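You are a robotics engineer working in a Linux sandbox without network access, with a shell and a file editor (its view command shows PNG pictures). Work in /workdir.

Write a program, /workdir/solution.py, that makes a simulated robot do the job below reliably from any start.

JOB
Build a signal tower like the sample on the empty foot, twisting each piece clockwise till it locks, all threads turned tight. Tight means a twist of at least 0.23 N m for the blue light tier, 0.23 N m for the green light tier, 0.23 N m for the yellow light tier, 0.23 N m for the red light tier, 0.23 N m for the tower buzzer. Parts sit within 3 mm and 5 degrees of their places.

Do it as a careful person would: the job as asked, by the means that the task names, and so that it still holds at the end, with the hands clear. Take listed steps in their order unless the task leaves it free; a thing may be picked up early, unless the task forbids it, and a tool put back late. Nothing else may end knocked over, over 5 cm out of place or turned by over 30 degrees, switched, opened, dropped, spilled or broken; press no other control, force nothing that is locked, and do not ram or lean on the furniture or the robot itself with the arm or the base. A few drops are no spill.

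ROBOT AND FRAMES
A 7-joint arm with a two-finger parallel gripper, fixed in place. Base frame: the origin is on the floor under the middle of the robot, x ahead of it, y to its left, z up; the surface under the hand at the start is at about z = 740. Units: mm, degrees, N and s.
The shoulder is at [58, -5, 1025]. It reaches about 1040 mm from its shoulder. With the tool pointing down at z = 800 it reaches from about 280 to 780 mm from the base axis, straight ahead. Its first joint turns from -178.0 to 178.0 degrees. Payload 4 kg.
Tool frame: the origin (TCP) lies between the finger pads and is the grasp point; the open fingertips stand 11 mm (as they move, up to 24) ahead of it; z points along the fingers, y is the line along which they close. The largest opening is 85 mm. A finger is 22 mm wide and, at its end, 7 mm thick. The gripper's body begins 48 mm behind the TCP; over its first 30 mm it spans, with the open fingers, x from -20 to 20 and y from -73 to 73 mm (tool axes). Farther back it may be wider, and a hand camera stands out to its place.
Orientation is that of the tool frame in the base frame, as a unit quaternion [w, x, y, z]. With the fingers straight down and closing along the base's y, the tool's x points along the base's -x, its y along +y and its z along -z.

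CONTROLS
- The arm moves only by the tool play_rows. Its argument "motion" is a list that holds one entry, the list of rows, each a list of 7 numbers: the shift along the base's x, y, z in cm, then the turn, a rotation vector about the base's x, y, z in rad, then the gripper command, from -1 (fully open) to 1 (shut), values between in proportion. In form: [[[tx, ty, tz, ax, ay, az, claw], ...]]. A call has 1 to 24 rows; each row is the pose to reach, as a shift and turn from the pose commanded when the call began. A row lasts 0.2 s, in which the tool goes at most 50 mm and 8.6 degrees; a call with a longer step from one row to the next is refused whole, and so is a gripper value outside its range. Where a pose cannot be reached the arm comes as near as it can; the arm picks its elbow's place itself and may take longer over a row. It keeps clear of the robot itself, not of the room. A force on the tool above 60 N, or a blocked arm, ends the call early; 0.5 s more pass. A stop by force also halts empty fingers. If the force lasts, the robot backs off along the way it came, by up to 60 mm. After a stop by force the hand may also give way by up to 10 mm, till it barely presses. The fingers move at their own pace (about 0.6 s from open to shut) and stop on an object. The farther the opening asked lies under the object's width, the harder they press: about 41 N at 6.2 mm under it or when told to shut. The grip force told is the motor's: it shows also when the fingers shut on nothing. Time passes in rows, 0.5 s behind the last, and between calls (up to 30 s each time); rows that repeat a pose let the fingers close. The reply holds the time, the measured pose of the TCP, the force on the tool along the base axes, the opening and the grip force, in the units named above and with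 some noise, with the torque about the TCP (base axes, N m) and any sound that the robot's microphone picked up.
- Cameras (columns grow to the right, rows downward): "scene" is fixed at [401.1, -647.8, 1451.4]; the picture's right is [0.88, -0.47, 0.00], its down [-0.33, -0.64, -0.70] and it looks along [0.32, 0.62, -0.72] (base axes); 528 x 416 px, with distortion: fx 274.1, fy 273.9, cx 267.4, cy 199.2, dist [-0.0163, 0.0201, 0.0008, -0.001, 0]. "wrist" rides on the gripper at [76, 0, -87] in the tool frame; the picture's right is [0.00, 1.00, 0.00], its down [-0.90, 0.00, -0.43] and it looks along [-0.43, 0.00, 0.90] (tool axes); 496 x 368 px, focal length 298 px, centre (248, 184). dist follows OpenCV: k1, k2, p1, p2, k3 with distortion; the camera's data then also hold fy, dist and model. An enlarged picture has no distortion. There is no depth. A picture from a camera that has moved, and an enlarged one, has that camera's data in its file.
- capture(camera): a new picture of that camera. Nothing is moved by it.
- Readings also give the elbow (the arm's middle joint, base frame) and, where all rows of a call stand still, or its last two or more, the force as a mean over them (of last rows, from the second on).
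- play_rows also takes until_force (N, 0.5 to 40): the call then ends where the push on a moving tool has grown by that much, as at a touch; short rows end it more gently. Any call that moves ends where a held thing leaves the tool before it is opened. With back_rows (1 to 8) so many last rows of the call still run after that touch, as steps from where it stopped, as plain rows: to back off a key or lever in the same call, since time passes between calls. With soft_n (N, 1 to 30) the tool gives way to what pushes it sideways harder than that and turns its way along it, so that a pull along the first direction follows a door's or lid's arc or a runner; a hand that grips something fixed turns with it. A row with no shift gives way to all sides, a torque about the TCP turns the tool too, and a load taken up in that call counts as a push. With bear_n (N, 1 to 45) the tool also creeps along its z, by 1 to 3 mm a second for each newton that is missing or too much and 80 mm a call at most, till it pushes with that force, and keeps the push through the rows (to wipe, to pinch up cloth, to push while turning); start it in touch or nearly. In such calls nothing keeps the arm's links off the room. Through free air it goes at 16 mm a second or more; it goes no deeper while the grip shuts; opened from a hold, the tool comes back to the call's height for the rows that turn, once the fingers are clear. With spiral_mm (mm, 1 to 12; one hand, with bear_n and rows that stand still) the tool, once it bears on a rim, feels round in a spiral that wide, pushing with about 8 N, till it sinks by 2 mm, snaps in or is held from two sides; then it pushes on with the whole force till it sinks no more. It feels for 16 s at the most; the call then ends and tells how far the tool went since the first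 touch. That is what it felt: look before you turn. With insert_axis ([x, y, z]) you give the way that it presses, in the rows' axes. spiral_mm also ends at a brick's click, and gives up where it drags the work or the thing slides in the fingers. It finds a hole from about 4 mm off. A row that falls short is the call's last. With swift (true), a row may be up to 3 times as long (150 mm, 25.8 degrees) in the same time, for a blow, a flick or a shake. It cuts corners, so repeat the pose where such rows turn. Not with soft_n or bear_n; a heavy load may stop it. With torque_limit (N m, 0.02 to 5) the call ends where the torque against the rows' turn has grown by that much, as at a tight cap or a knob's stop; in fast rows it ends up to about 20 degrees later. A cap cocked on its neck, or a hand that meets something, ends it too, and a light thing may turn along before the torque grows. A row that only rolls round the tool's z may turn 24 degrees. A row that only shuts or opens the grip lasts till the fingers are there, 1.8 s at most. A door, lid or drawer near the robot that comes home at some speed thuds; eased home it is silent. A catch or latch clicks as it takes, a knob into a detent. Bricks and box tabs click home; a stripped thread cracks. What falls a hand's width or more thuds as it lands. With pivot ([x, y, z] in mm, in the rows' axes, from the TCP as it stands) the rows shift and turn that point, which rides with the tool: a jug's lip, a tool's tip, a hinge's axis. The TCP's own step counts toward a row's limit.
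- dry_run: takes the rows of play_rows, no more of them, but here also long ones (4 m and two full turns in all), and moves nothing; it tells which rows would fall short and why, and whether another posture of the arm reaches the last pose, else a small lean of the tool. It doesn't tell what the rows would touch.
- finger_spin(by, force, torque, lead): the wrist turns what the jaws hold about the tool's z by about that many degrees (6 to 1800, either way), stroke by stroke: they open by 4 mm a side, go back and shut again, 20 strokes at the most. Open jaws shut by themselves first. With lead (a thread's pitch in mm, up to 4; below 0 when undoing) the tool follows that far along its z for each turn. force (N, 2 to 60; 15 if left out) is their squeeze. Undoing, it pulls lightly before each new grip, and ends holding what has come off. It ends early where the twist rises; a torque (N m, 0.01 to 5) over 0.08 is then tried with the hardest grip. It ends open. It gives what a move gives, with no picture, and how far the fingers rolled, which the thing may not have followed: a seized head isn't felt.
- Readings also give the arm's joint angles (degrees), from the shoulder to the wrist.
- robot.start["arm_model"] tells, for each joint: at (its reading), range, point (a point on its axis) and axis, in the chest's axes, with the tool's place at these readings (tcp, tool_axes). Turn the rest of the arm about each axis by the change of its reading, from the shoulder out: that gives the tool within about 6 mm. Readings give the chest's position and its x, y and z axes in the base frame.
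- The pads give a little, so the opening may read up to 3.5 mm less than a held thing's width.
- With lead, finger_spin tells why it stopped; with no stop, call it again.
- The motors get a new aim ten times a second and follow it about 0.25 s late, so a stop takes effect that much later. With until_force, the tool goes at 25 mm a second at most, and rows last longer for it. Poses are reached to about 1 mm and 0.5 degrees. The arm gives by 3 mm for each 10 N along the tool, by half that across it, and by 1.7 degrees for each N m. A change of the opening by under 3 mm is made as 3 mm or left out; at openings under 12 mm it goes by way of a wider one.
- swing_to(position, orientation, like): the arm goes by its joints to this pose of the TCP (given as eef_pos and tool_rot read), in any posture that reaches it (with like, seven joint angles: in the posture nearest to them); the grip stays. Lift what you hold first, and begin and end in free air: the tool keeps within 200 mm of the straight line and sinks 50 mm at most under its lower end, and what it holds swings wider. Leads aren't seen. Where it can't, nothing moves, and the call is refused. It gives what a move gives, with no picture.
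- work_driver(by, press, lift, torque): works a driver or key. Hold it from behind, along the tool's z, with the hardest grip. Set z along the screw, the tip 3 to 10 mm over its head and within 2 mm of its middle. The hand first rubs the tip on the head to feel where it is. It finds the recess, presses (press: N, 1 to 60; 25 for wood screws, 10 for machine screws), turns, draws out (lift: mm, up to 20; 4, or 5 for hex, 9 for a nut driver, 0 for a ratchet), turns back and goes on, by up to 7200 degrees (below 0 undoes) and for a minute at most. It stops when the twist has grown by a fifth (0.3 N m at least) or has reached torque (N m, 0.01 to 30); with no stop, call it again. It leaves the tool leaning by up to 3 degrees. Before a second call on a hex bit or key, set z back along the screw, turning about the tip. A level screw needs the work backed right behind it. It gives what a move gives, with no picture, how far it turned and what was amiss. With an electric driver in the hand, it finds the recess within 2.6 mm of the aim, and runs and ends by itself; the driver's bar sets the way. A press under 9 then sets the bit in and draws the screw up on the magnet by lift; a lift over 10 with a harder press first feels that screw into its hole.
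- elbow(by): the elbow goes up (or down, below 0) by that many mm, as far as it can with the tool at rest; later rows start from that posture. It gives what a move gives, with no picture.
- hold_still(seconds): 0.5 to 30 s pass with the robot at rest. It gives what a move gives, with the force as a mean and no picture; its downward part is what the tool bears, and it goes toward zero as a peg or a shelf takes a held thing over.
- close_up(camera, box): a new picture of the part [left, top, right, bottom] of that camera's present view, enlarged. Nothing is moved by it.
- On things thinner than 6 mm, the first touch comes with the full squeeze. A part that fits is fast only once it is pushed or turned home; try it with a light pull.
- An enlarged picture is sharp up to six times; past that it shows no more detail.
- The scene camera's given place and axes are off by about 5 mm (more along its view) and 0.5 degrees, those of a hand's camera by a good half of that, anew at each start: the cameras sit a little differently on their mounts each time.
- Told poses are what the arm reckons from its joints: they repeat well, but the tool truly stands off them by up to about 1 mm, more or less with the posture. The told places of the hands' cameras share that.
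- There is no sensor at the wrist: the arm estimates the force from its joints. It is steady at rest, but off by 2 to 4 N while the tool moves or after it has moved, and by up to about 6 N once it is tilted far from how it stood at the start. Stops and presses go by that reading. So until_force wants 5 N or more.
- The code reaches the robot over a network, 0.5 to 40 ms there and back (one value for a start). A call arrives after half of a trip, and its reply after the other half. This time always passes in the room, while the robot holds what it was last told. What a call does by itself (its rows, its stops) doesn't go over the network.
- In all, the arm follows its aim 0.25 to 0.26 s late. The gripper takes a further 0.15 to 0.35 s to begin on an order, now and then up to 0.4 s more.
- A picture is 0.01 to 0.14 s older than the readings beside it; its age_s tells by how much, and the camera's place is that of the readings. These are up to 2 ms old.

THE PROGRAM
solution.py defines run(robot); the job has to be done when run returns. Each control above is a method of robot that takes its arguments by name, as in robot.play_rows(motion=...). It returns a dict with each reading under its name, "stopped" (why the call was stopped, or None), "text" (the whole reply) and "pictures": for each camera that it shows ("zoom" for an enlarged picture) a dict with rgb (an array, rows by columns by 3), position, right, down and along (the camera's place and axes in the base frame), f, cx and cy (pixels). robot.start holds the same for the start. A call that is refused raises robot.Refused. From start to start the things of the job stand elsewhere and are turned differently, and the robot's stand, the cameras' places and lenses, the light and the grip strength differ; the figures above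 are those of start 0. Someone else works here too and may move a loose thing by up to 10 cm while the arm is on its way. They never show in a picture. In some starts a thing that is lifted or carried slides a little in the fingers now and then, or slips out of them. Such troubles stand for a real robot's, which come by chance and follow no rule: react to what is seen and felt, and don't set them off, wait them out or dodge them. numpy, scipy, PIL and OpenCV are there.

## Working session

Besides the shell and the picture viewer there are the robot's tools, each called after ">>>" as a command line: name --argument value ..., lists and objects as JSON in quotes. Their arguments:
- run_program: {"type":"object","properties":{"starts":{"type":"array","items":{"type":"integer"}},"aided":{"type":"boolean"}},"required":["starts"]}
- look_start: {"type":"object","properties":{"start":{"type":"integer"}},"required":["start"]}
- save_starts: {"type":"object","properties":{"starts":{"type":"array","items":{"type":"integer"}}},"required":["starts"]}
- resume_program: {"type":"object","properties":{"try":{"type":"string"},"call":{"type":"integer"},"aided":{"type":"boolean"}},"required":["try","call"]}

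Start 0 reads:
time_s: 0.0
eef_pos: [443.5, 120.4, 1073.0]
tool_rot: [0.0, -0.001, 1.0, 0.0]
ft_force: [0.0, 0.0, 0.0]
moment: [0.0, 0.0, 0.0]
opening: 85.3
gripper_force: 0.1
joint angles: [-26.6, 24.2, -65.7, 85.6, 22.1, 84.4, 140.7]
elbow: [205.0, -83.0, 1410.8]
chest position: [0.0, -0.1, 1024.9]
chest axes: [[1.0, -0.0002, 0.0], [0.0002, 1.0, 0.0], [0.0, 0.0, 1.0]]
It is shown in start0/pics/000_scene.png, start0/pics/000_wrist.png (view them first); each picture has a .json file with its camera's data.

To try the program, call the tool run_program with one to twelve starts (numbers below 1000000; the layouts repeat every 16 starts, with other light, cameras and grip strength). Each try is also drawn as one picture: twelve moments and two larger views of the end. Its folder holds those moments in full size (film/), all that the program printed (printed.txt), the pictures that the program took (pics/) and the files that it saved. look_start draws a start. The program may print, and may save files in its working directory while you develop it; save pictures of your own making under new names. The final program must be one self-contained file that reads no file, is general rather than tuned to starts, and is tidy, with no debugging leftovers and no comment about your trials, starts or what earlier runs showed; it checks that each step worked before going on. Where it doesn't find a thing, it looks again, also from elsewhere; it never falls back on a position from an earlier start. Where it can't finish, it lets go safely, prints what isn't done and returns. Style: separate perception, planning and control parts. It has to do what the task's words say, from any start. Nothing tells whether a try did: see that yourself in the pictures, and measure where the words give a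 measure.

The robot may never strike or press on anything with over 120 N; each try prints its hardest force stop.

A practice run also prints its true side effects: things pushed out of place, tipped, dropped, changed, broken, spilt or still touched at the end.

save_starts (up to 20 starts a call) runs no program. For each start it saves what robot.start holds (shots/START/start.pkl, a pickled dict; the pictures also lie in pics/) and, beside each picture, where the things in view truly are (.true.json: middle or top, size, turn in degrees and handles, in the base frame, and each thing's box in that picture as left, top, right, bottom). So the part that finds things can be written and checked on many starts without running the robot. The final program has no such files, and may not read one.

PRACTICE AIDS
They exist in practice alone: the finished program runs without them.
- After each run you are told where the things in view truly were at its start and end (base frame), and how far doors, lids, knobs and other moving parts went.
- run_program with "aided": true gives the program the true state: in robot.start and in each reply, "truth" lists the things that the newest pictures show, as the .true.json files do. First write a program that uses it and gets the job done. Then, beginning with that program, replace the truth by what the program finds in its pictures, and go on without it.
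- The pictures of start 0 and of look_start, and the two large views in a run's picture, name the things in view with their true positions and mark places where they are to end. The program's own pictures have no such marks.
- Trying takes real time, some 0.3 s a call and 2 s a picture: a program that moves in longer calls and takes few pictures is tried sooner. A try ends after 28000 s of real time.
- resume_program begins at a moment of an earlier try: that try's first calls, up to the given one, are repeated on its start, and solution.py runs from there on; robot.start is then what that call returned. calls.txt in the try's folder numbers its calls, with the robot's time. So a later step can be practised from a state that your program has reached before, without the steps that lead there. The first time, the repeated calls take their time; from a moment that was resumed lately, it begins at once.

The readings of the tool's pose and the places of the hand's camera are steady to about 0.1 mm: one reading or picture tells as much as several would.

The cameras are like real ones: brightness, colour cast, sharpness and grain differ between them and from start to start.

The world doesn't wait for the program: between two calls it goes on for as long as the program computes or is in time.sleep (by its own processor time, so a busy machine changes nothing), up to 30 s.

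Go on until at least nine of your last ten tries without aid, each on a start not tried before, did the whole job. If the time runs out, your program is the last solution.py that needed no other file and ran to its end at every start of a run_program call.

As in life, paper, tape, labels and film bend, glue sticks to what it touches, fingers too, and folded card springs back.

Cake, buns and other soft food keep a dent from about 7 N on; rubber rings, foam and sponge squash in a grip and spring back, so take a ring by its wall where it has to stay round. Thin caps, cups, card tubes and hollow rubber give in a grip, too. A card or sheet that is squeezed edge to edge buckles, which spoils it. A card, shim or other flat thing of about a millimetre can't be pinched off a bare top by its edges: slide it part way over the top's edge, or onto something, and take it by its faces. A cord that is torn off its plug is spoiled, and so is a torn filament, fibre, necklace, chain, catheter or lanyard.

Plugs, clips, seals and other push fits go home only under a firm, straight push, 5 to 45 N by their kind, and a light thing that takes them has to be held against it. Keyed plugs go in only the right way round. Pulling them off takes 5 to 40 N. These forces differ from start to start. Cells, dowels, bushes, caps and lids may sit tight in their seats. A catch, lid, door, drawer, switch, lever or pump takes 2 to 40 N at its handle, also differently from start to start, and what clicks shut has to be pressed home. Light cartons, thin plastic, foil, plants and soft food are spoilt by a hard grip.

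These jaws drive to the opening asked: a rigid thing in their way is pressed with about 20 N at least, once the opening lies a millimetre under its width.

```bash
cd /workdir; ls -laR . | head -50; cat start0/pics/*.json; nproc; python3 -c "import cv2,scipy,numpy;print(cv2.__version__,scipy.__version__,numpy.__version__)"
```

```text
.:
total 16
drwxr-xr-x  4 agent agent 4096 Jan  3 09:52 .
drwxr-xr-x 22 root  root  4096 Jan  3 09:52 ..
drwxr-xr-x  2 agent agent 4096 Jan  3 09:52 pics
drwxr-xr-x  3 agent agent 4096 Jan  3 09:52 start0

./pics:
total 8
drwxr-xr-x 2 agent agent 4096 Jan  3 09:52 .
drwxr-xr-x 4 agent agent 4096 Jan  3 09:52 ..

./start0:
total 12
drwxr-xr-x 3 agent agent 4096 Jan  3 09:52 .
drwxr-xr-x 4 agent agent 4096 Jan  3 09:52 ..
drwxr-xr-x 2 agent agent 4096 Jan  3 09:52 pics

./start0/pics:
total 520
drwxr-xr-x 2 agent agent   4096 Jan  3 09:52 .
drwxr-xr-x 3 agent agent   4096 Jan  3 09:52 ..
-rw-r--r-- 1 agent agent    275 Jan  1  1970 000_scene.json
-rw-r--r-- 1 agent agent 320251 Jan  1  1970 000_scene.png
-rw-r--r-- 1 agent agent    193 Jan  1  1970 000_wrist.json
-rw-r--r-- 1 agent agent 189966 Jan  1  1970 000_wrist.png
{"position": [401.1, -647.8, 1451.4], "right": [0.8847, -0.4662, 0.0], "down": [-0.3349, -0.6355, -0.6957], "along": [0.3243, 0.6154, -0.7184], "f": 274.1, "cx": 267.4, "cy": 199.2, "fy": 273.9, "dist": [-0.0163, 0.0201, 0.0008, -0.001, 0], "model": "radial", "age_s": 0.087}{"position": [368.0, 119.9, 1159.5], "right": [-0.0005, 1.0, -0.0005], "down": [0.903, 0.0006, 0.4298], "along": [0.4298, -0.0003, -0.903], "f": 298.5, "cx": 248.0, "cy": 184.0, "age_s": 0.034}2
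4.12.0 1.16.1 2.3.5
```

View /workdir/start0/pics/000_scene.png

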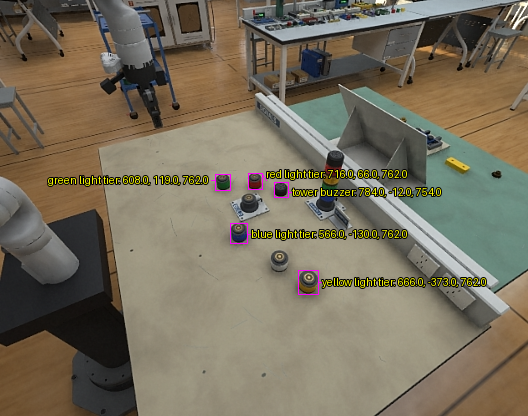

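View /workdir/start0/pics/000_wrist.png

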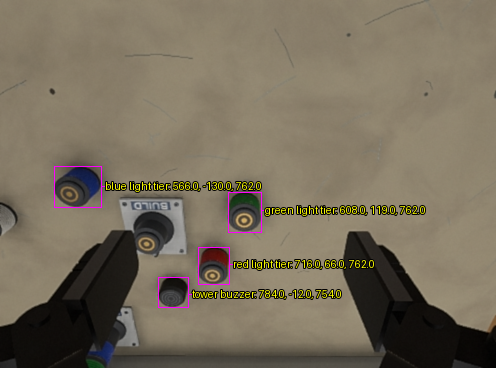

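>>> save_starts --starts '[0,1,2,3,4,5,6,7,8,9,10,11,12,13,14,15]'

```text
shots/0: start.pkl, pics/000_scene.true.json, pics/000_wrist.true.json
shots/1: start.pkl, pics/000_scene.true.json, pics/000_wrist.true.json
shots/2: start.pkl, pics/000_scene.true.json, pics/000_wrist.true.json
shots/3: start.pkl, pics/000_scene.true.json, pics/000_wrist.true.json
shots/4: start.pkl, pics/000_scene.true.json, pics/000_wrist.true.json
shots/5: start.pkl, pics/000_scene.true.json, pics/000_wrist.true.json
shots/6: start.pkl, pics/000_scene.true.json, pics/000_wrist.true.json
shots/7: start.pkl, pics/000_scene.true.json, pics/000_wrist.true.json
shots/8: start.pkl, pics/000_scene.true.json, pics/000_wrist.true.json
shots/9: start.pkl, pics/000_scene.true.json, pics/000_wrist.true.json
shots/10: start.pkl, pics/000_scene.true.json, pics/000_wrist.true.json
shots/11: start.pkl, pics/000_scene.true.json, pics/000_wrist.true.json
shots/12: start.pkl, pics/000_scene.true.json, pics/000_wrist.true.json
shots/13: start.pkl, pics/000_scene.true.json, pics/000_wrist.true.json
shots/14: start.pkl, pics/000_scene.true.json, pics/000_wrist.true.json
shots/15: start.pkl, pics/000_scene.true.json, pics/000_wrist.true.json
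```

>>> look_start --start 1

```text
time_s: 0.0
eef_pos: [422.3, -181.9, 1103.9]
tool_rot: [0.0, 0.0, 1.0, 0.0]
ft_force: [0.0, 0.0, 0.0]
moment: [0.0, 0.0, 0.0]
opening: 85.3
gripper_force: 0.1
joint angles: [-10.0, 12.6, 21.9, 82.1, -4.7, 86.1, -148.3]
elbow: [152.2, -21.9, 1435.0]
chest position: [-0.1, -0.0, 1024.8]
chest axes: [[1.0, -0.0004, 0.0], [0.0004, 1.0, 0.0], [0.0, 0.0, 1.0]]
pictures: runs/002_start1/pics/000_scene.png, runs/002_start1/pics/000_wrist.png
```

```bash
cd /workdir; ls shots/0 shots/0/pics; cat shots/0/pics/000_scene.true.json; echo; cat shots/0/pics/000_wrist.true.json; echo; python3 -c "
import pickle
d=pickle.load(open('shots/0/start.pkl','rb'))
for k,v in d.items():
    if k=='pictures':
        for c,p in v.items():
            print(c,{a:(b.shape if a=='rgb' else b) for a,b in p.items()})
    else: print(k,repr(v))
"
```

```text
shots/0:
pics
start.pkl

shots/0/pics:
000_scene.json
000_scene.png
000_scene.true.json
000_wrist.json
000_wrist.png
000_wrist.true.json
{"time_s": 0.0, "things": [{"name": "blue light tier", "centre": [566.0, -130.0, 762.0], "size": [50.0, 50.0, 44.0], "yaw": 157.0, "tilt": 0, "foot_top_z": [740.0, 784.0], "box": [230, 223, 247, 243]}, {"name": "green light tier", "centre": [608.0, 119.0, 762.0], "size": [50.0, 50.0, 44.0], "yaw": 22.0, "tilt": 0, "foot_top_z": [740.0, 784.0], "box": [215, 174, 230, 190]}, {"name": "yellow light tier", "centre": [666.0, -373.0, 762.0], "size": [50.0, 50.0, 44.0], "yaw": 163.0, "tilt": 0, "foot_top_z": [740.0, 784.0], "box": [298, 270, 318, 294]}, {"name": "red light tier", "centre": [716.0, 66.0, 762.0], "size": [50.0, 50.0, 44.0], "yaw": 69.0, "tilt": 0, "foot_top_z": [740.0, 784.0], "box": [248, 173, 262, 189]}, {"name": "tower buzzer", "centre": [784.0, -12.0, 754.0], "size":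 [50.0, 50.0, 29.0], "yaw": -173.0, "tilt": 0, "foot_top_z": [740.0, 769.0], "box": [274, 182, 288, 197]}]}
{"time_s": 0.0, "things": [{"name": "blue light tier", "centre": [566.0, -130.0, 762.0], "size": [50.0, 50.0, 44.0], "yaw": 157.0, "tilt": 0, "foot_top_z": [740.0, 784.0], "box": [54, 166, 101, 207]}, {"name": "green light tier", "centre": [608.0, 119.0, 762.0], "size": [50.0, 50.0, 44.0], "yaw": 22.0, "tilt": 0, "foot_top_z": [740.0, 784.0], "box": [228, 192, 261, 232]}, {"name": "yellow light tier", "centre": [666.0, -373.0, 762.0], "size": [50.0, 50.0, 44.0], "yaw": 163.0, "tilt": 0, "foot_top_z": [740.0, 784.0]}, {"name": "red light tier", "centre": [716.0, 66.0, 762.0], "size": [50.0, 50.0, 44.0], "yaw": 69.0, "tilt": 0, "foot_top_z": [740.0, 784.0], "box": [198, 247, 229, 284]}, {"name": "tower buzzer", "centre": [784.0, -12.0, 754.0], "size": [50.0, 50.0, 29.0], "yaw": -173.0, "tilt": 0, "foot_top_z": [740.0, 769.0], "box": [158, 277, 188, 307]}]}
stopped None
text 'time_s: 0.0\neef_pos: [443.5, 120.4, 1073.0]\ntool_rot: [0.0, -0.001, 1.0, 0.0]\nft_force: [0.0, 0.0, 0.0]\nmoment: [0.0, 0.0, 0.0]\nopening: 85.3\ngripper_force: 0.1\njoint angles: [-26.6, 24.2, -65.7, 85.6, 22.1, 84.4, 140.7]\nelbow: [205.0, -83.0, 1410.8]\nchest position: [0.0, -0.1, 1024.9]\nchest axes: [[1.0, -0.0002, 0.0], [0.0002, 1.0, 0.0], [0.0, 0.0, 1.0]]'
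time_s 0.0
eef_pos [443.5, 120.4, 1073.0]
tool_rot [0.0, -0.001, 1.0, 0.0]
ft_force [0.0, 0.0, 0.0]
moment [0.0, 0.0, 0.0]
opening 85.3
gripper_force 0.1
joint angles [-26.6, 24.2, -65.7, 85.6, 22.1, 84.4, 140.7]
elbow [205.0, -83.0, 1410.8]
chest position [0.0, -0.1, 1024.9]
chest axes [[1.0, -0.0002, 0.0], [0.0002, 1.0, 0.0], [0.0, 0.0, 1.0]]
scene {'position': array([ 401.1, -647.8, 1451.4]), 'right': array([ 0.8847, -0.4662,  0.    ]), 'down': array([-0.3349, -0.6355, -0.6957]), 'along': array([ 0.3243,  0.6154, -0.7184]), 'f': 274.1, 'cx': 267.4, 'cy': 199.2, 'fy': 273.9, 'dist': array([-0.0163,  0.0201,  0.0008, -0.001 ,  0.    ]), 'model': 'radial', 'age_s': 0.087, 'rgb': (416, 528, 3)}
wrist {'position': array([ 368. ,  119.9, 1159.5]), 'right': array([-5.e-04,  1.e+00, -5.e-04]), 'down': array([9.030e-01, 6.000e-04, 4.298e-01]), 'along': array([ 4.298e-01, -3.000e-04, -9.030e-01]), 'f': 298.5, 'cx': 248.0, 'cy': 184.0, 'age_s': 0.034, 'rgb': (368, 496, 3)}
arm_model {'at': [-26.58, 24.2, -65.71, 85.62, 22.07, 84.35, 140.69], 'range': [[-175.0, 175.0], [-126.0, 126.0], [-175.0, 175.0], [2.0, 145.0], [-175.0, 175.0], [-117.0, 117.0], [-175.0, 175.0]], 'point': [[60.0, 0.0, -128.4], [57.6, -4.8, 0.0], [131.8, -49.1, 191.9], [205.4, -83.0, 386.2], [362.2, 53.4, 368.1], [443.5, 120.4, 357.6], [443.5, 120.5, 190.2]], 'axis': [[0.0, 0.0, 1.0], [0.4475, 0.8943, 0.0], [-0.3665, 0.1834, -0.9122], [-0.5595, 0.7399, 0.3736], [-0.7692, -0.6314, 0.0984], [-0.6345, 0.7729, -0.0004], [-0.0003, 0.0003, 1.0]], 'slides': [False, False, False, False, False, False, False], 'tcp': [443.5, 120.4, 48.1], 'tool_axes': [[-1.0, -0.0013, -0.0003], [-0.0013, 1.0, -0.0003], [0.0003, -0.0003, -1.0]]}
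```

```bash
cd /workdir; python3 -c "
import pickle,numpy as np
from PIL import Image
for cam in ['scene','wrist']:
  for part in range(2):
    ims=[pickle.load(open(f'shots/{i}/start.pkl','rb'))['pictures'][cam]['rgb'] for i in range(part*8,part*8+8)]
    ims.append(np.zeros_like(ims[0]))
    rows=[np.hstack(ims[j*3:j*3+3]) for j in range(3)]
    Image.fromarray(np.vstack(rows)).save(f'pics/all_{cam}{part}.png')
"
```

```text
(no output)
```

View /workdir/pics/all_scene0.png

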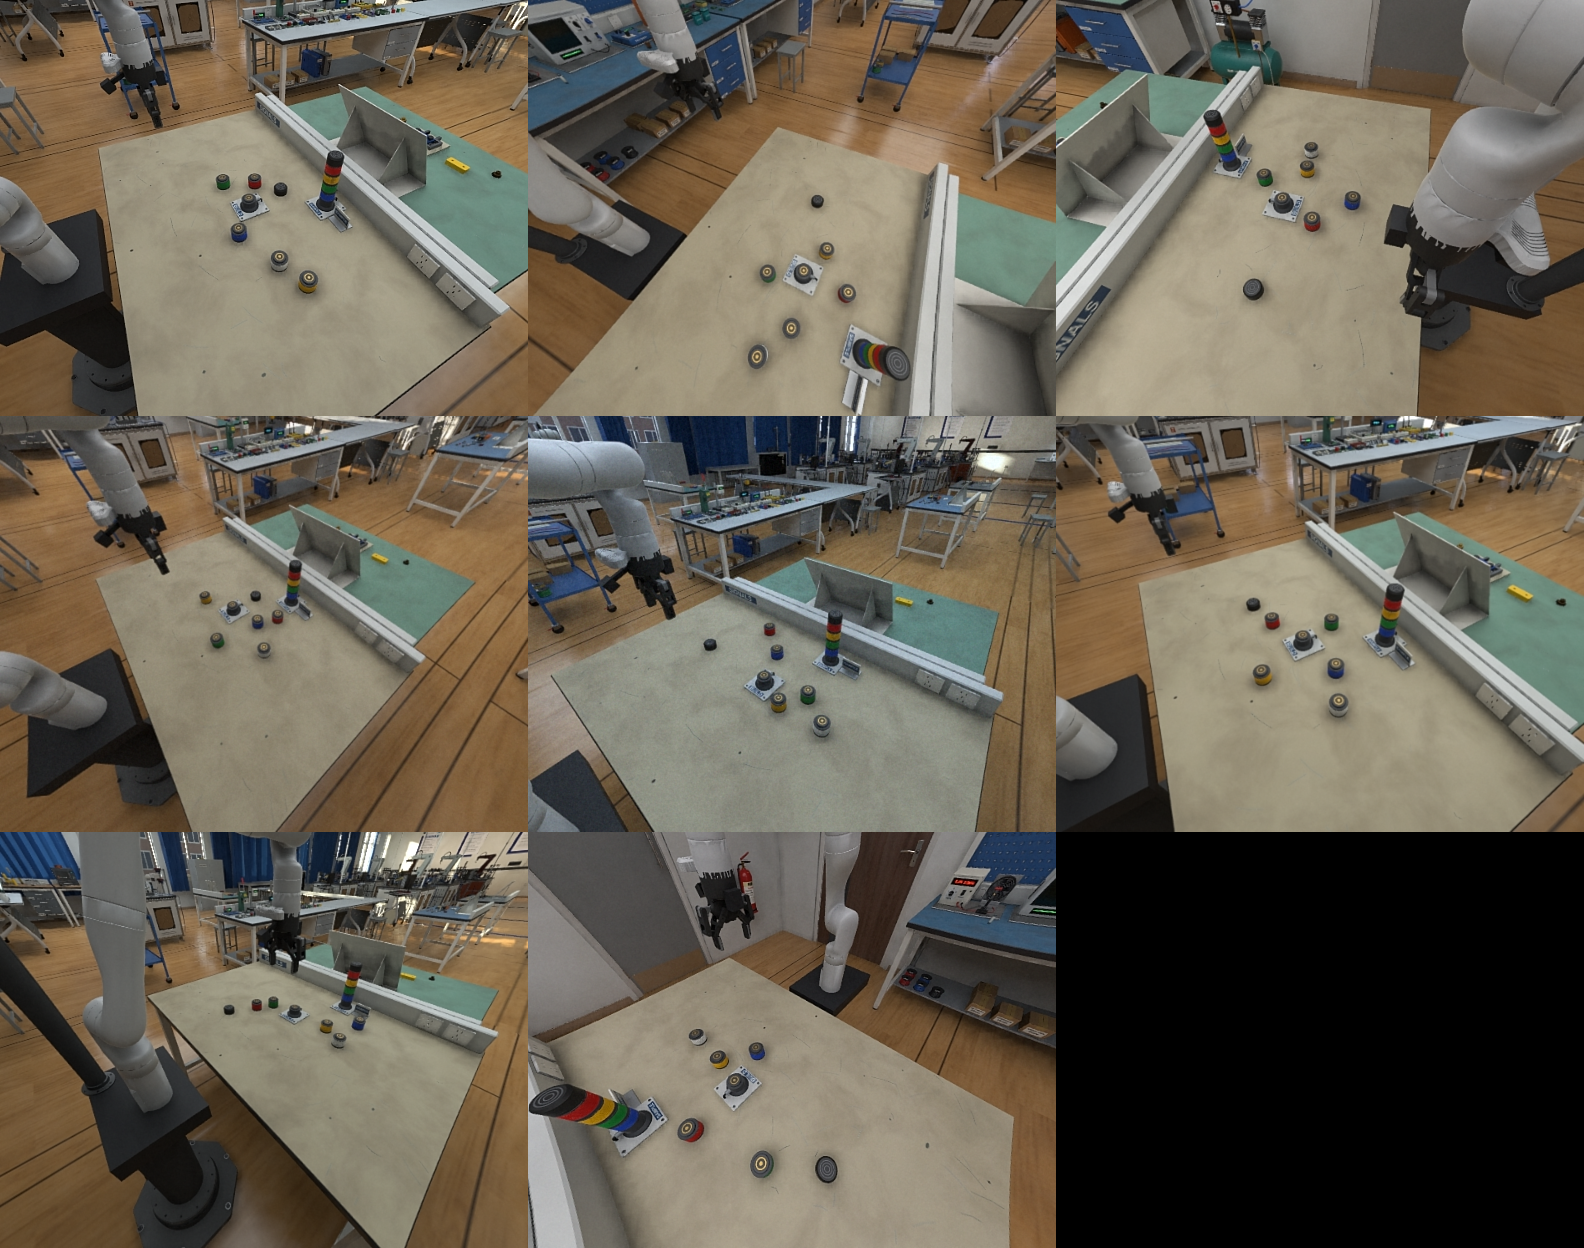

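View /workdir/pics/all_scene1.png

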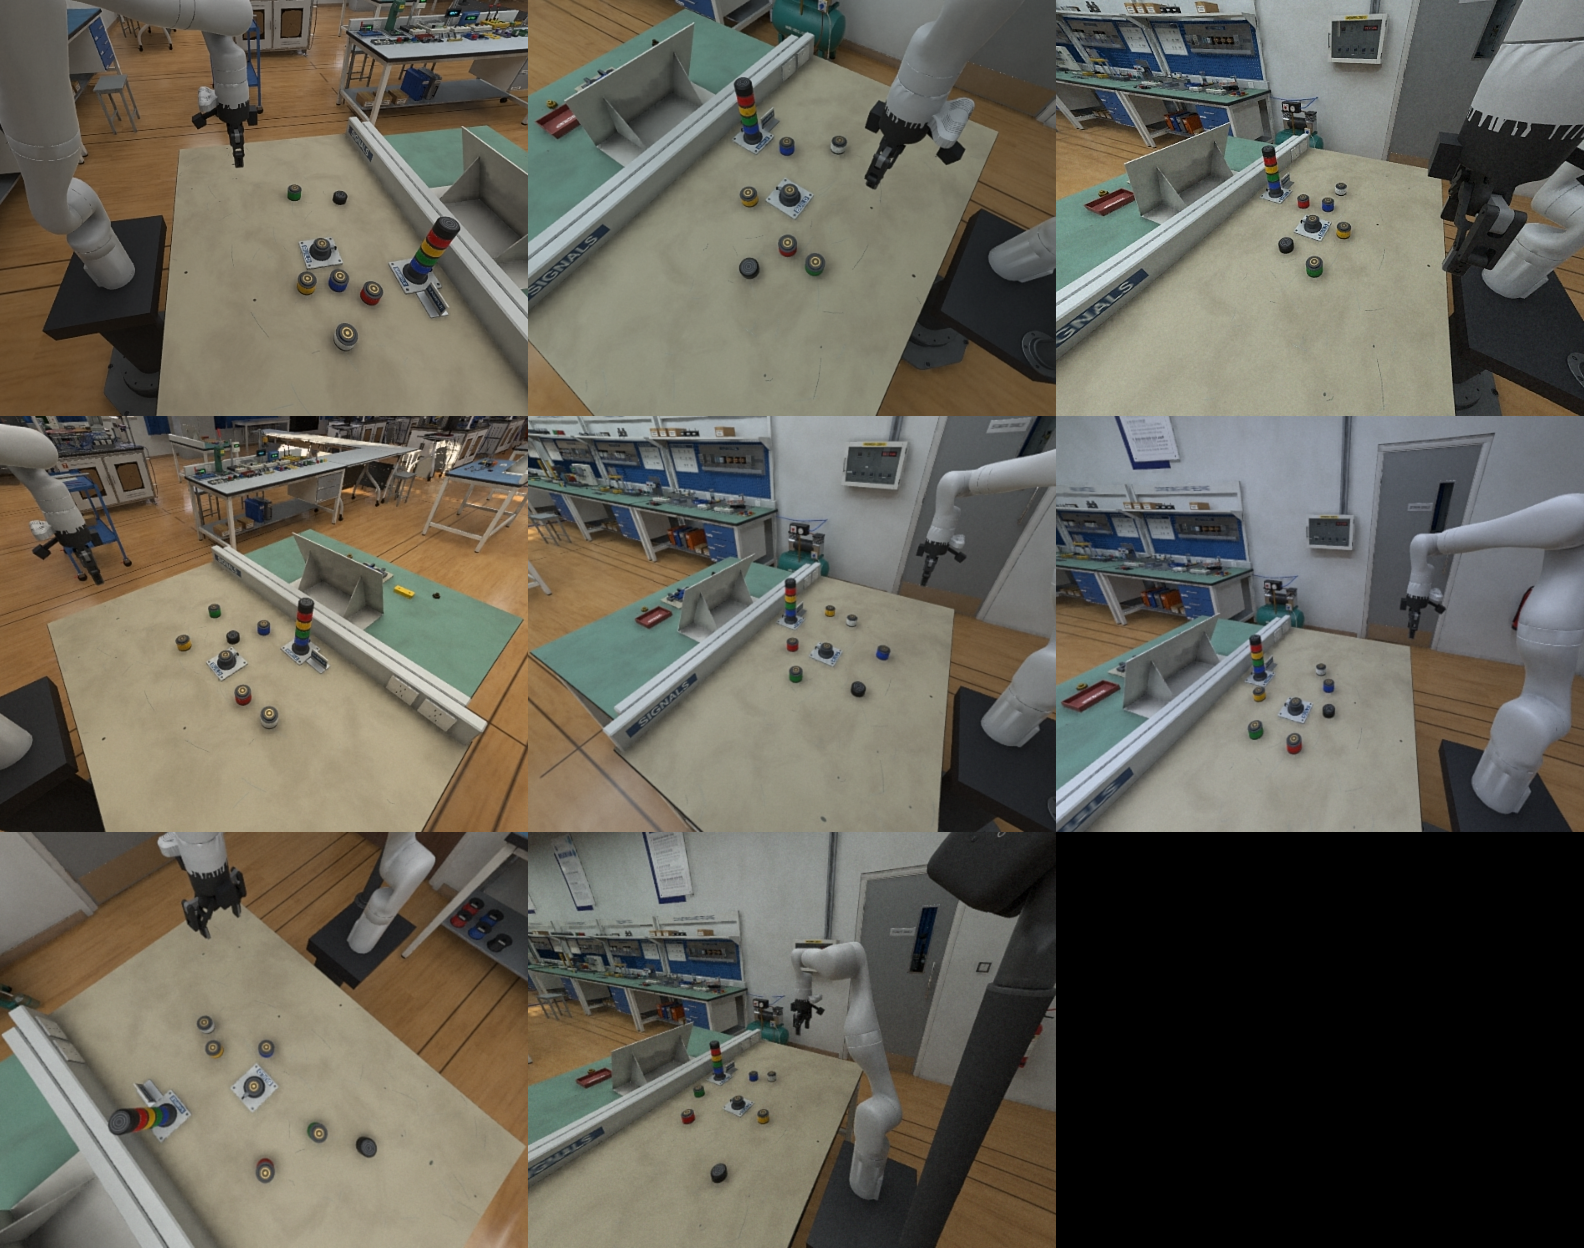

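```bash
cd /workdir; python3 -c "
import pickle,json,numpy as np
for i in range(16):
    d=pickle.load(open(f'shots/{i}/start.pkl','rb'))
    t=json.load(open(f'shots/{i}/pics/000_scene.true.json'))
    s=d['pictures']['scene']
    print(i,d['eef_pos'],d['tool_rot'],s['position'],round(s['f']),d['pictures']['wrist']['f'],d['chest position'],d['joint angles'])
    for th in t['things']: print('    ',th['name'],th['centre'],th['size'],th['yaw'],th['foot_top_z'],round(np.hypot(*th['centre'][:2])))
"
```

```text
0 [443.5, 120.4, 1073.0] [0.0, -0.001, 1.0, 0.0] [ 401.1 -647.8 1451.4] 274 298.5 [0.0, -0.1, 1024.9] [-26.6, 24.2, -65.7, 85.6, 22.1, 84.4, 140.7]
     blue light tier [566.0, -130.0, 762.0] [50.0, 50.0, 44.0] 157.0 [740.0, 784.0] 581
     green light tier [608.0, 119.0, 762.0] [50.0, 50.0, 44.0] 22.0 [740.0, 784.0] 620
     yellow light tier [666.0, -373.0, 762.0] [50.0, 50.0, 44.0] 163.0 [740.0, 784.0] 763
     red light tier [716.0, 66.0, 762.0] [50.0, 50.0, 44.0] 69.0 [740.0, 784.0] 719
     tower buzzer [784.0, -12.0, 754.0] [50.0, 50.0, 29.0] -173.0 [740.0, 769.0] 784
1 [422.3, -181.9, 1103.9] [0.0, 0.0, 1.0, 0.0] [  51.7 -649.2 1450.9] 204 298.5 [-0.1, -0.0, 1024.8] [-10.0, 12.6, 21.9, 82.1, -4.7, 86.1, -148.3]
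     blue light tier [64.0, -631.0, 762.0] [50.0, 50.0, 44.0] 92.0 [740.0, 784.0] 634
     green light tier [167.0, -494.0, 762.0] [50.0, 50.0, 44.0] 114.0 [740.0, 784.0] 521
     yellow light tier [322.0, -640.0, 762.0] [50.0, 50.0, 44.0] -140.0 [740.0, 784.0] 716
     red light tier [221.0, -746.0, 762.0] [50.0, 50.0, 44.0] 145.0 [740.0, 784.0] 778
     tower buzzer [503.0, -532.0, 754.0] [50.0, 50.0, 29.0] -157.0 [740.0, 769.0] 732
2 [314.7, 336.2, 1089.7] [0.001, 0.0, 1.0, 0.001] [ 400.5  498.1 1451. ] 266 298.5 [0.0, 0.0, 1024.8] [53.2, 14.9, 0.7, 81.0, -0.2, 84.0, 127.4]
     blue light tier [437.0, 5.0, 762.0] [50.0, 50.0, 44.0] -180.0 [740.0, 784.0] 437
     green light tier [745.0, -15.0, 762.0] [50.0, 50.0, 44.0] -12.0 [740.0, 784.0] 745
     yellow light tier [616.0, -87.0, 762.0] [50.0, 50.0, 44.0] -119.0 [740.0, 784.0] 622
     red light tier [540.0, 112.0, 762.0] [50.0, 50.0, 44.0] 63.0 [740.0, 784.0] 551
     tower buzzer [632.0, 344.0, 754.0] [50.0, 50.0, 29.0] -122.0 [740.0, 769.0] 720
3 [455.2, 66.7, 1103.2] [0.0, 0.0, 1.0, 0.0] [ 401.4 -498.3 1451.1] 205 298.5 [0.0, -0.1, 1024.8] [-33.0, 21.9, -63.1, 81.0, 19.5, 88.8, 151.2]
     blue light tier [690.0, -56.0, 762.0] [50.0, 50.0, 44.0] 83.0 [740.0, 784.0] 692
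     green light tier [511.0, -31.0, 762.0] [50.0, 50.0, 44.0] 146.0 [740.0, 784.0] 512
     yellow light tier [584.0, 210.0, 762.0] [50.0, 50.0, 44.0] -165.0 [740.0, 784.0] 621
     red light tier [773.0, -88.0, 762.0] [50.0, 50.0, 44.0] 73.0 [740.0, 784.0] 778
     tower buzzer [776.0, 77.0, 754.0] [50.0, 50.0, 29.0] 50.0 [740.0, 769.0] 780
4 [447.4, 105.6, 1105.0] [0.0, 0.0, 1.0, 0.0] [ 222.3 -498.1 1451.9] 260 298.5 [0.1, 0.0, 1024.8] [-27.6, 22.4, -64.2, 80.5, 20.1, 89.3, 145.0]
     blue light tier [785.0, 34.0, 762.0] [50.0, 50.0, 44.0] 157.0 [740.0, 784.0] 786
     green light tier [694.0, -182.0, 762.0] [50.0, 50.0, 44.0] -52.0 [740.0, 784.0] 717
     yellow light tier [611.0, -128.0, 762.0] [50.0, 50.0, 44.0] -81.0 [740.0, 784.0] 624
     red light tier [877.0, 160.0, 762.0] [50.0, 50.0, 44.0] 47.0 [740.0, 784.0] 891
     tower buzzer [654.0, 285.0, 754.0] [50.0, 50.0, 29.0] 40.0 [740.0, 769.0] 713
5 [378.6, 327.7, 1060.6] [0.0, 0.001, 1.0, 0.0] [ 401.3 -497.7 1451.4] 284 298.5 [-0.0, -0.1, 1024.7] [46.4, 20.3, 1.2, 78.7, -0.5, 81.0, 134.6]
     blue light tier [684.0, -74.0, 762.0] [50.0, 50.0, 44.0] -153.0 [740.0, 784.0] 688
     green light tier [772.0, 100.0, 762.0] [50.0, 50.0, 44.0] 2.0 [740.0, 784.0] 778
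     yellow light tier [487.0, 11.0, 762.0] [50.0, 50.0, 44.0] -96.0 [740.0, 784.0] 487
     red light tier [597.0, 208.0, 762.0] [50.0, 50.0, 44.0] -41.0 [740.0, 784.0] 632
     tower buzzer [570.0, 331.0, 754.0] [50.0, 50.0, 29.0] 15.0 [740.0, 769.0] 659
6 [517.1, -62.0, 1051.0] [0.001, 0.0, 1.0, 0.0] [  51.8 -498.  1291.7] 211 298.5 [-0.0, -0.2, 1024.8] [13.7, 22.5, 32.7, 80.2, -12.1, 80.7, -161.1]
     blue light tier [839.0, -224.0, 762.0] [50.0, 50.0, 44.0] -69.0 [740.0, 784.0] 868
     green light tier [684.0, 146.0, 762.0] [50.0, 50.0, 44.0] -15.0 [740.0, 784.0] 699
     yellow light tier [719.0, -143.0, 762.0] [50.0, 50.0, 44.0] 124.0 [740.0, 784.0] 733
     red light tier [607.0, 183.0, 762.0] [50.0, 50.0, 44.0] 11.0 [740.0, 784.0] 634
     tower buzzer [489.0, 244.0, 754.0] [50.0, 50.0, 29.0] -25.0 [740.0, 769.0] 546
     white light tier [678.0, -230.0, 762.0] [50.0, 50.0, 44.0] -90.0 [740.0, 784.0] 716
7 [-68.3, -369.9, 1055.1] [0.0, 0.001, 1.0, -0.001] [ 398.6 -648.3 1291.1] 184 298.5 [-0.2, -0.1, 1024.8] [-108.8, 11.7, 0.6, 91.6, -0.1, 76.6, -70.7]
     blue light tier [77.0, -479.0, 762.0] [50.0, 50.0, 44.0] -64.0 [740.0, 784.0] 485
     green light tier [322.0, -682.0, 762.0] [50.0, 50.0, 44.0] 34.0 [740.0, 784.0] 754
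     yellow light tier [8.0, -583.0, 762.0] [50.0, 50.0, 44.0] -1.0 [740.0, 784.0] 583
     red light tier [128.0, -753.0, 762.0] [50.0, 50.0, 44.0] 149.0 [740.0, 784.0] 764
     tower buzzer [442.0, -592.0, 754.0] [50.0, 50.0, 29.0] 96.0 [740.0, 769.0] 739
     white light tier [-130.0, -578.0, 762.0] [50.0, 50.0, 44.0] 180.0 [740.0, 784.0] 592
8 [433.1, 117.5, 1031.7] [0.0, 0.0, 1.0, 0.0] [ 400.4 -497.5 1451.4] 280 298.5 [0.1, 0.1, 1024.7] [-26.2, 22.8, -61.6, 93.5, 20.6, 76.0, 141.5]
     blue light tier [664.0, -137.0, 762.0] [50.0, 50.0, 44.0] -91.0 [740.0, 784.0] 678
     green light tier [631.0, 228.0, 762.0] [50.0, 50.0, 44.0] 40.0 [740.0, 784.0] 671
     yellow light tier [576.0, -130.0, 762.0] [50.0, 50.0, 44.0] 17.0 [740.0, 784.0] 590
     red light tier [736.0, -188.0, 762.0] [50.0, 50.0, 44.0] -178.0 [740.0, 784.0] 760
     tower buzzer [788.0, 180.0, 754.0] [50.0, 50.0, 29.0] -19.0 [740.0, 769.0] 808
9 [442.4, 146.0, 1033.5] [0.0, 0.0, 1.0, 0.0] [ 401.1  498.5 1450.8] 273 298.5 [-0.1, 0.1, 1024.8] [-14.4, 21.6, -49.7, 90.3, 16.8, 75.9, 142.6]
     blue light tier [765.0, 23.0, 762.0] [50.0, 50.0, 44.0] 109.0 [740.0, 784.0] 765
     green light tier [475.0, 302.0, 762.0] [50.0, 50.0, 44.0] 95.0 [740.0, 784.0] 563
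     yellow light tier [742.0, 242.0, 762.0] [50.0, 50.0, 44.0] -22.0 [740.0, 784.0] 780
     red light tier [562.0, 300.0, 762.0] [50.0, 50.0, 44.0] 103.0 [740.0, 784.0] 637
     tower buzzer [608.0, 404.0, 754.0] [50.0, 50.0, 29.0] 9.0 [740.0, 769.0] 730
     white light tier [628.0, -80.0, 762.0] [50.0, 50.0, 44.0] -90.0 [740.0, 784.0] 633
10 [322.2, 268.6, 1096.4] [0.0, 0.001, 1.0, 0.001] [ 401.1  497.4 1291.7] 204 298.5 [0.0, -0.2, 1024.8] [43.1, 8.7, -2.8, 87.7, 0.4, 83.6, 134.0]
     blue light tier [640.0, -107.0, 762.0] [50.0, 50.0, 44.0] -71.0 [740.0, 784.0] 649
     green light tier [567.0, 177.0, 762.0] [50.0, 50.0, 44.0] 167.0 [740.0, 784.0] 594
     yellow light tier [535.0, 4.0, 762.0] [50.0, 50.0, 44.0] -43.0 [740.0, 784.0] 535
     red light tier [742.0, -86.0, 762.0] [50.0, 50.0, 44.0] 113.0 [740.0, 784.0] 747
     tower buzzer [690.0, 137.0, 754.0] [50.0, 50.0, 29.0] 40.0 [740.0, 769.0] 703
11 [425.2, 175.2, 1049.1] [0.0, 0.0, 1.0, 0.0] [ 401.8 -647.9 1451.6] 256 298.5 [0.2, 0.1, 1024.8] [-0.9, 17.0, -35.5, 89.2, 10.1, 77.0, 144.4]
     blue light tier [847.0, -90.0, 762.0] [50.0, 50.0, 44.0] -114.0 [740.0, 784.0] 852
     green light tier [754.0, 121.0, 762.0] [50.0, 50.0, 44.0] 107.0 [740.0, 784.0] 764
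     yellow light tier [572.0, 39.0, 762.0] [50.0, 50.0, 44.0] 19.0 [740.0, 784.0] 573
     red light tier [614.0, -274.0, 762.0] [50.0, 50.0, 44.0] 25.0 [740.0, 784.0] 672
     tower buzzer [730.0, -49.0, 754.0] [50.0, 50.0, 29.0] -175.0 [740.0, 769.0] 732
12 [385.9, -290.3, 1041.5] [0.0, 0.0, 1.0, 0.0] [ 401.4  647.6 1451.8] 242 298.5 [-0.2, -0.1, 1024.7] [-35.3, 18.1, 9.2, 85.6, -2.9, 76.5, -135.3]
     blue light tier [445.0, -138.0, 762.0] [50.0, 50.0, 44.0] 114.0 [740.0, 784.0] 466
     green light tier [694.0, 137.0, 762.0] [50.0, 50.0, 44.0] -118.0 [740.0, 784.0] 707
     yellow light tier [750.0, -303.0, 762.0] [50.0, 50.0, 44.0] -102.0 [740.0, 784.0] 809
     red light tier [786.0, 5.0, 762.0] [50.0, 50.0, 44.0] 83.0 [740.0, 784.0] 786
     tower buzzer [476.0, 81.0, 754.0] [50.0, 50.0, 29.0] -40.0 [740.0, 769.0] 483
     white light tier [628.0, -280.0, 762.0] [50.0, 50.0, 44.0] -90.0 [740.0, 784.0] 688
13 [311.6, -307.4, 1055.0] [0.0, 0.0, 1.0, -0.001] [ 401.   496.9 1452.4] 219 298.5 [0.1, 0.2, 1024.7] [-50.0, 12.4, 1.0, 90.7, -0.2, 76.8, -128.9]
     blue light tier [610.0, -234.0, 762.0] [50.0, 50.0, 44.0] -180.0 [740.0, 784.0] 653
     green light tier [789.0, 57.0, 762.0] [50.0, 50.0, 44.0] -79.0 [740.0, 784.0] 791
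     yellow light tier [872.0, -93.0, 762.0] [50.0, 50.0, 44.0] -39.0 [740.0, 784.0] 877
     red light tier [639.0, 61.0, 762.0] [50.0, 50.0, 44.0] -174.0 [740.0, 784.0] 642
     tower buzzer [571.0, -108.0, 754.0] [50.0, 50.0, 29.0] 62.0 [740.0, 769.0] 581
14 [-139.3, -449.9, 1019.0] [0.0, 0.0, 1.0, 0.0] [ 219.3 -649.3 1450.5] 225 298.5 [-0.0, -0.1, 1024.7] [-101.1, 26.8, 20.8, 77.8, -9.5, 77.2, -58.0]
     blue light tier [111.0, -542.0, 762.0] [50.0, 50.0, 44.0] 79.0 [740.0, 784.0] 553
     green light tier [384.0, -605.0, 762.0] [50.0, 50.0, 44.0] 151.0 [740.0, 784.0] 717
     yellow light tier [1.0, -660.0, 762.0] [50.0, 50.0, 44.0] 58.0 [740.0, 784.0] 660
     red light tier [351.0, -775.0, 762.0] [50.0, 50.0, 44.0] -162.0 [740.0, 784.0] 851
     tower buzzer [507.0, -532.0, 754.0] [50.0, 50.0, 29.0] -98.0 [740.0, 769.0] 735
     white light tier [-80.0, -628.0, 762.0] [50.0, 50.0, 44.0] 180.0 [740.0, 784.0] 633
15 [439.2, -319.7, 1081.6] [0.0, 0.001, 1.0, 0.0] [  51.5  497.1 1452.5] 216 298.5 [-0.1, -0.2, 1024.7] [-30.0, 25.8, 17.6, 67.3, -7.6, 88.0, -133.8]
     blue light tier [719.0, -286.0, 762.0] [50.0, 50.0, 44.0] 48.0 [740.0, 784.0] 774
     green light tier [877.0, -54.0, 762.0] [50.0, 50.0, 44.0] -49.0 [740.0, 784.0] 879
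     yellow light tier [498.0, -67.0, 762.0] [50.0, 50.0, 44.0] -13.0 [740.0, 784.0] 502
     red light tier [781.0, 83.0, 762.0] [50.0, 50.0, 44.0] -118.0 [740.0, 784.0] 785
     tower buzzer [487.0, 195.0, 754.0] [50.0, 50.0, 29.0] 109.0 [740.0, 769.0] 525
     white light tier [628.0, -330.0, 762.0] [50.0, 50.0, 44.0] -90.0 [740.0, 784.0] 709
```

```bash
cd /workdir; mkdir -p dev; cat > dev/lib0.py <<'EOF'
import numpy as np, pickle
from scipy.spatial.transform import Rotation as Rot

def quat2R(q): return Rot.from_quat([q[1],q[2],q[3],q[0]]).as_matrix()
def R2quat(R):
    q=Rot.from_matrix(R).as_quat(); return [float(q[3]),float(q[0]),float(q[1]),float(q[2])]
DOWN=np.diag([-1.,1.,-1.])
def Rz(d): return Rot.from_euler('z',d,degrees=True).as_matrix()
def Ry(d): return Rot.from_euler('y',d,degrees=True).as_matrix()
def toolR(yaw,tilt=0): return Rz(yaw)@Ry(-tilt)@DOWN   # tilt>0: fingers point outward
class Arm:
    def __init__(s,robot):
        s.r=robot; s.last=robot.start
        s.p=np.array(s.last['eef_pos'],float); s.R=quat2R(s.last['tool_rot']); s.g=-1.
    def rows(s,poses,**kw):
        rows=[]
        for p,R,g in poses:
            rows.append([*((np.array(p)-s.p)/10),*Rot.from_matrix(R@s.R.T).as_rotvec(),g])
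        rows=[[float(x) for x in r] for r in rows]
        out=s.r.play_rows(motion=[rows],**kw); s.last=out
        s.p=np.array(poses[-1][0],float); s.R=poses[-1][1]; s.g=poses[-1][2]
        if out['stopped'] or kw.get('bear_n'): s.sync()
        return out
    def sync(s):
        s.p=np.array(s.last['eef_pos'],float); s.R=quat2R(s.last['tool_rot'])
    def go(s,p=None,R=None,g=None,step=40,astep=8,hold=1,**kw):
        p=s.p if p is None else np.array(p,float); R=s.R if R is None else R; g=s.g if g is None else g
        rv=Rot.from_matrix(R@s.R.T).as_rotvec()
        n=max(1,int(np.ceil(max(np.linalg.norm(p-s.p)/step,np.degrees(np.linalg.norm(rv))/astep))))
        poses=[(s.p+(p-s.p)*k/n,Rot.from_rotvec(rv*k/n).as_matrix()@s.R,g) for k in range(1,n+1)]
        poses+=[poses[-1]]*hold
        while poses:
            out=s.rows(poses[:24],**kw); poses=poses[24:]
            if out['stopped']: break
        return out
def brief(o):
    return o['text'].replace('\n',' | ')
EOF
cat > dev/e1.py <<'EOF'
def run(robot):
    a=Arm(robot)
    print(robot.start.get('truth'))
    o=robot.close_up(camera='scene',box=[290,140,370,240]); print(o.keys(), o['pictures']['zoom'].keys()); print(o['text'])
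    o=robot.close_up(camera='scene',box=[210,160,300,250])
    o=a.go([560,0,950],toolR(0)); print(brief(o), o['pictures'].keys())
    o=robot.close_up(camera='wrist',box=[124,92,372,276])
    o=a.go([608,119,870],toolR(0)); print(brief(o))
    o=robot.close_up(camera='wrist',box=[164,92,332,276])
    o=a.go([560,119,830],toolR(0,30)); print(brief(o))
    o=robot.close_up(camera='wrist',box=[124,0,372,200])
    o=a.go([600,-10,900],toolR(0,0)); print(brief(o))
    o=robot.close_up(camera='wrist',box=[124,92,372,276])
    o=a.go([560,-10,850],toolR(0,30)); print(brief(o))
    o=robot.close_up(camera='wrist',box=[124,0,372,200])
    o=a.go([650,-100,950],toolR(-15,30)); print(brief(o))
    o=robot.close_up(camera='wrist',box=[124,0,372,200])
EOF
cat dev/lib0.py dev/e1.py > solution.py
```

```text
(no output)
```

>>> run_program --starts '[0]' --aided true

```text
start 0: the program ran to its end; ended at 12 s after 14 calls; force stops 0; side effects: none; picture: runs/003_start0/film.png
truly, at the start (base frame, mm): blue light tier middle [566.0, -130.0, 762.0], turned 157.0 degrees; green light tier middle [608.0, 119.0, 762.0], turned 22.0 degrees; yellow light tier middle [666.0, -373.0, 762.0], turned 163.0 degrees; red light tier middle [716.0, 66.0, 762.0], turned 69.0 degrees; tower buzzer middle [784.0, -12.0, 754.0], turned -173.0 degrees
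truly, at the end (base frame, mm): blue light tier middle [566.0, -130.0, 762.0], turned 157.0 degrees; green light tier middle [608.0, 119.0, 762.0], turned 22.0 degrees; yellow light tier middle [666.0, -373.0, 762.0], turned 163.0 degrees; red light tier middle [716.0, 66.0, 762.0], turned 69.0 degrees; tower buzzer middle [784.0, -12.0, 754.0], turned -173.0 degrees; white light tier middle [628.0, -280.0, 762.0], turned -90.0 degrees
: 85.3 | gripper_force: 0.1 | joint angles: [-30.6, 42.1, -56.3, 82.3, 35.4, 74.4, 151.8] | elbow: [295.0, -149.2, 1341.2] | joints allow a turn about the tool's z of: [360.0, -40.0] | chest position: [0.0, -0.1, 1024.9] | chest axes: [[1.0, 0.0, 0.0], [0.0, 1.0, 0.0], [0.0, 0.0, 1.0]] dict_keys([])
time_s: 3.8 | eef_pos: [608.5, 119.3, 869.5] | tool_rot: [0.0, -0.001, 1.0, 0.0] | ft_force: [2.2, 1.9, -0.3] | moment: [-0.39, 0.21, 0.07] | opening: 85.3 | gripper_force: 0.0 | joint angles: [-11.7, 52.8, -49.6, 75.0, 40.2, 69.9, 140.2] | elbow: [384.2, -75.1, 1283.1] | joints allow a turn about the tool's z of: [360.0, -40.0] | chest position: [0.0, -0.1, 1024.9] | chest axes: [[1.0, 0.0, 0.0], [0.0, 1.0, 0.0], [0.0, 0.0, 1.0]]
time_s: 5.9 | eef_pos: [560.3, 119.3, 829.8] | tool_rot: [0.259, 0.002, 0.966, 0.0] | ft_force: [3.3, 0.0, 0.9] | moment: [0.34, 0.44, 0.17] | opening: 85.3 | gripper_force: 0.1 | joint angles: [-8.6, 39.7, -39.2, 120.1, 98.9, 32.6, 71.4] | elbow: [320.9, -46.2, 1350.8] | joints allow a turn about the tool's z of: [250.0, -190.0] | chest position: [0.0, -0.1, 1024.9] | chest axes: [[1.0, 0.0, 0.0], [0.0, 1.0, 0.0], [0.0, 0.0, 1.0]]
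time_s: 8.2 | eef_pos: [599.6, -10.3, 899.8] | tool_rot: [0.0, -0.002, 1.0, 0.002] | ft_force: [2.5, 2.8, 0.7] | moment: [-0.18, 0.27, -0.02] | opening: 85.3 | gripper_force: 0.0 | joint angles: [-31.8, 55.5, -66.4, 77.7, 50.2, 78.3, 146.0] | elbow: [347.0, -188.9, 1268.1] | joints allow a turn about the tool's z of: [360.0, -40.0] | chest position: [0.0, -0.1, 1024.9] | chest axes: [[1.0, -0.0001, 0.0], [0.0001, 1.0, 0.0], [0.0, 0.0, 1.0]]
time_s: 10.0 | eef_pos: [559.6, -9.8, 849.8] | tool_rot: [0.258, 0.0, 0.966, -0.001] | ft_force: [2.9, -1.1, -0.3] | moment: [0.15, 0.41, 0.26] | opening: 85.3 | gripper_force: 0.0 | joint angles: [-45.1, 50.1, -67.7, 122.4, 99.5, 44.6, 94.9] | elbow: [277.9, -233.0, 1299.1] | joints allow a turn about the tool's z of: [280.0, -80.0] | chest position: [0.0, -0.1, 1024.9] | chest axes: [[1.0, 0.0, 0.0], [0.0, 1.0, 0.0], [0.0, 0.0, 1.0]]
time_s: 11.8 | eef_pos: [650.1, -99.6, 950.4] | tool_rot: [0.255, 0.124, 0.958, -0.032] | ft_force: [1.5, -0.3, -0.3] | moment: [0.05, 0.14, 0.02] | opening: 85.3 | gripper_force: 0.1 | joint angles: [-48.0, 47.1, -71.0, 97.0, 74.5, 54.0, 118.1] | elbow: [257.1, -233.2, 1315.0] | joints allow a turn about the tool's z of: [360.0, -60.0] | chest position: [0.0, -0.1, 1024.9] | chest axes: [[1.0, 0.0, 0.0], [0.0, 1.0, 0.0], [0.0, 0.0, 1.0]]
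```

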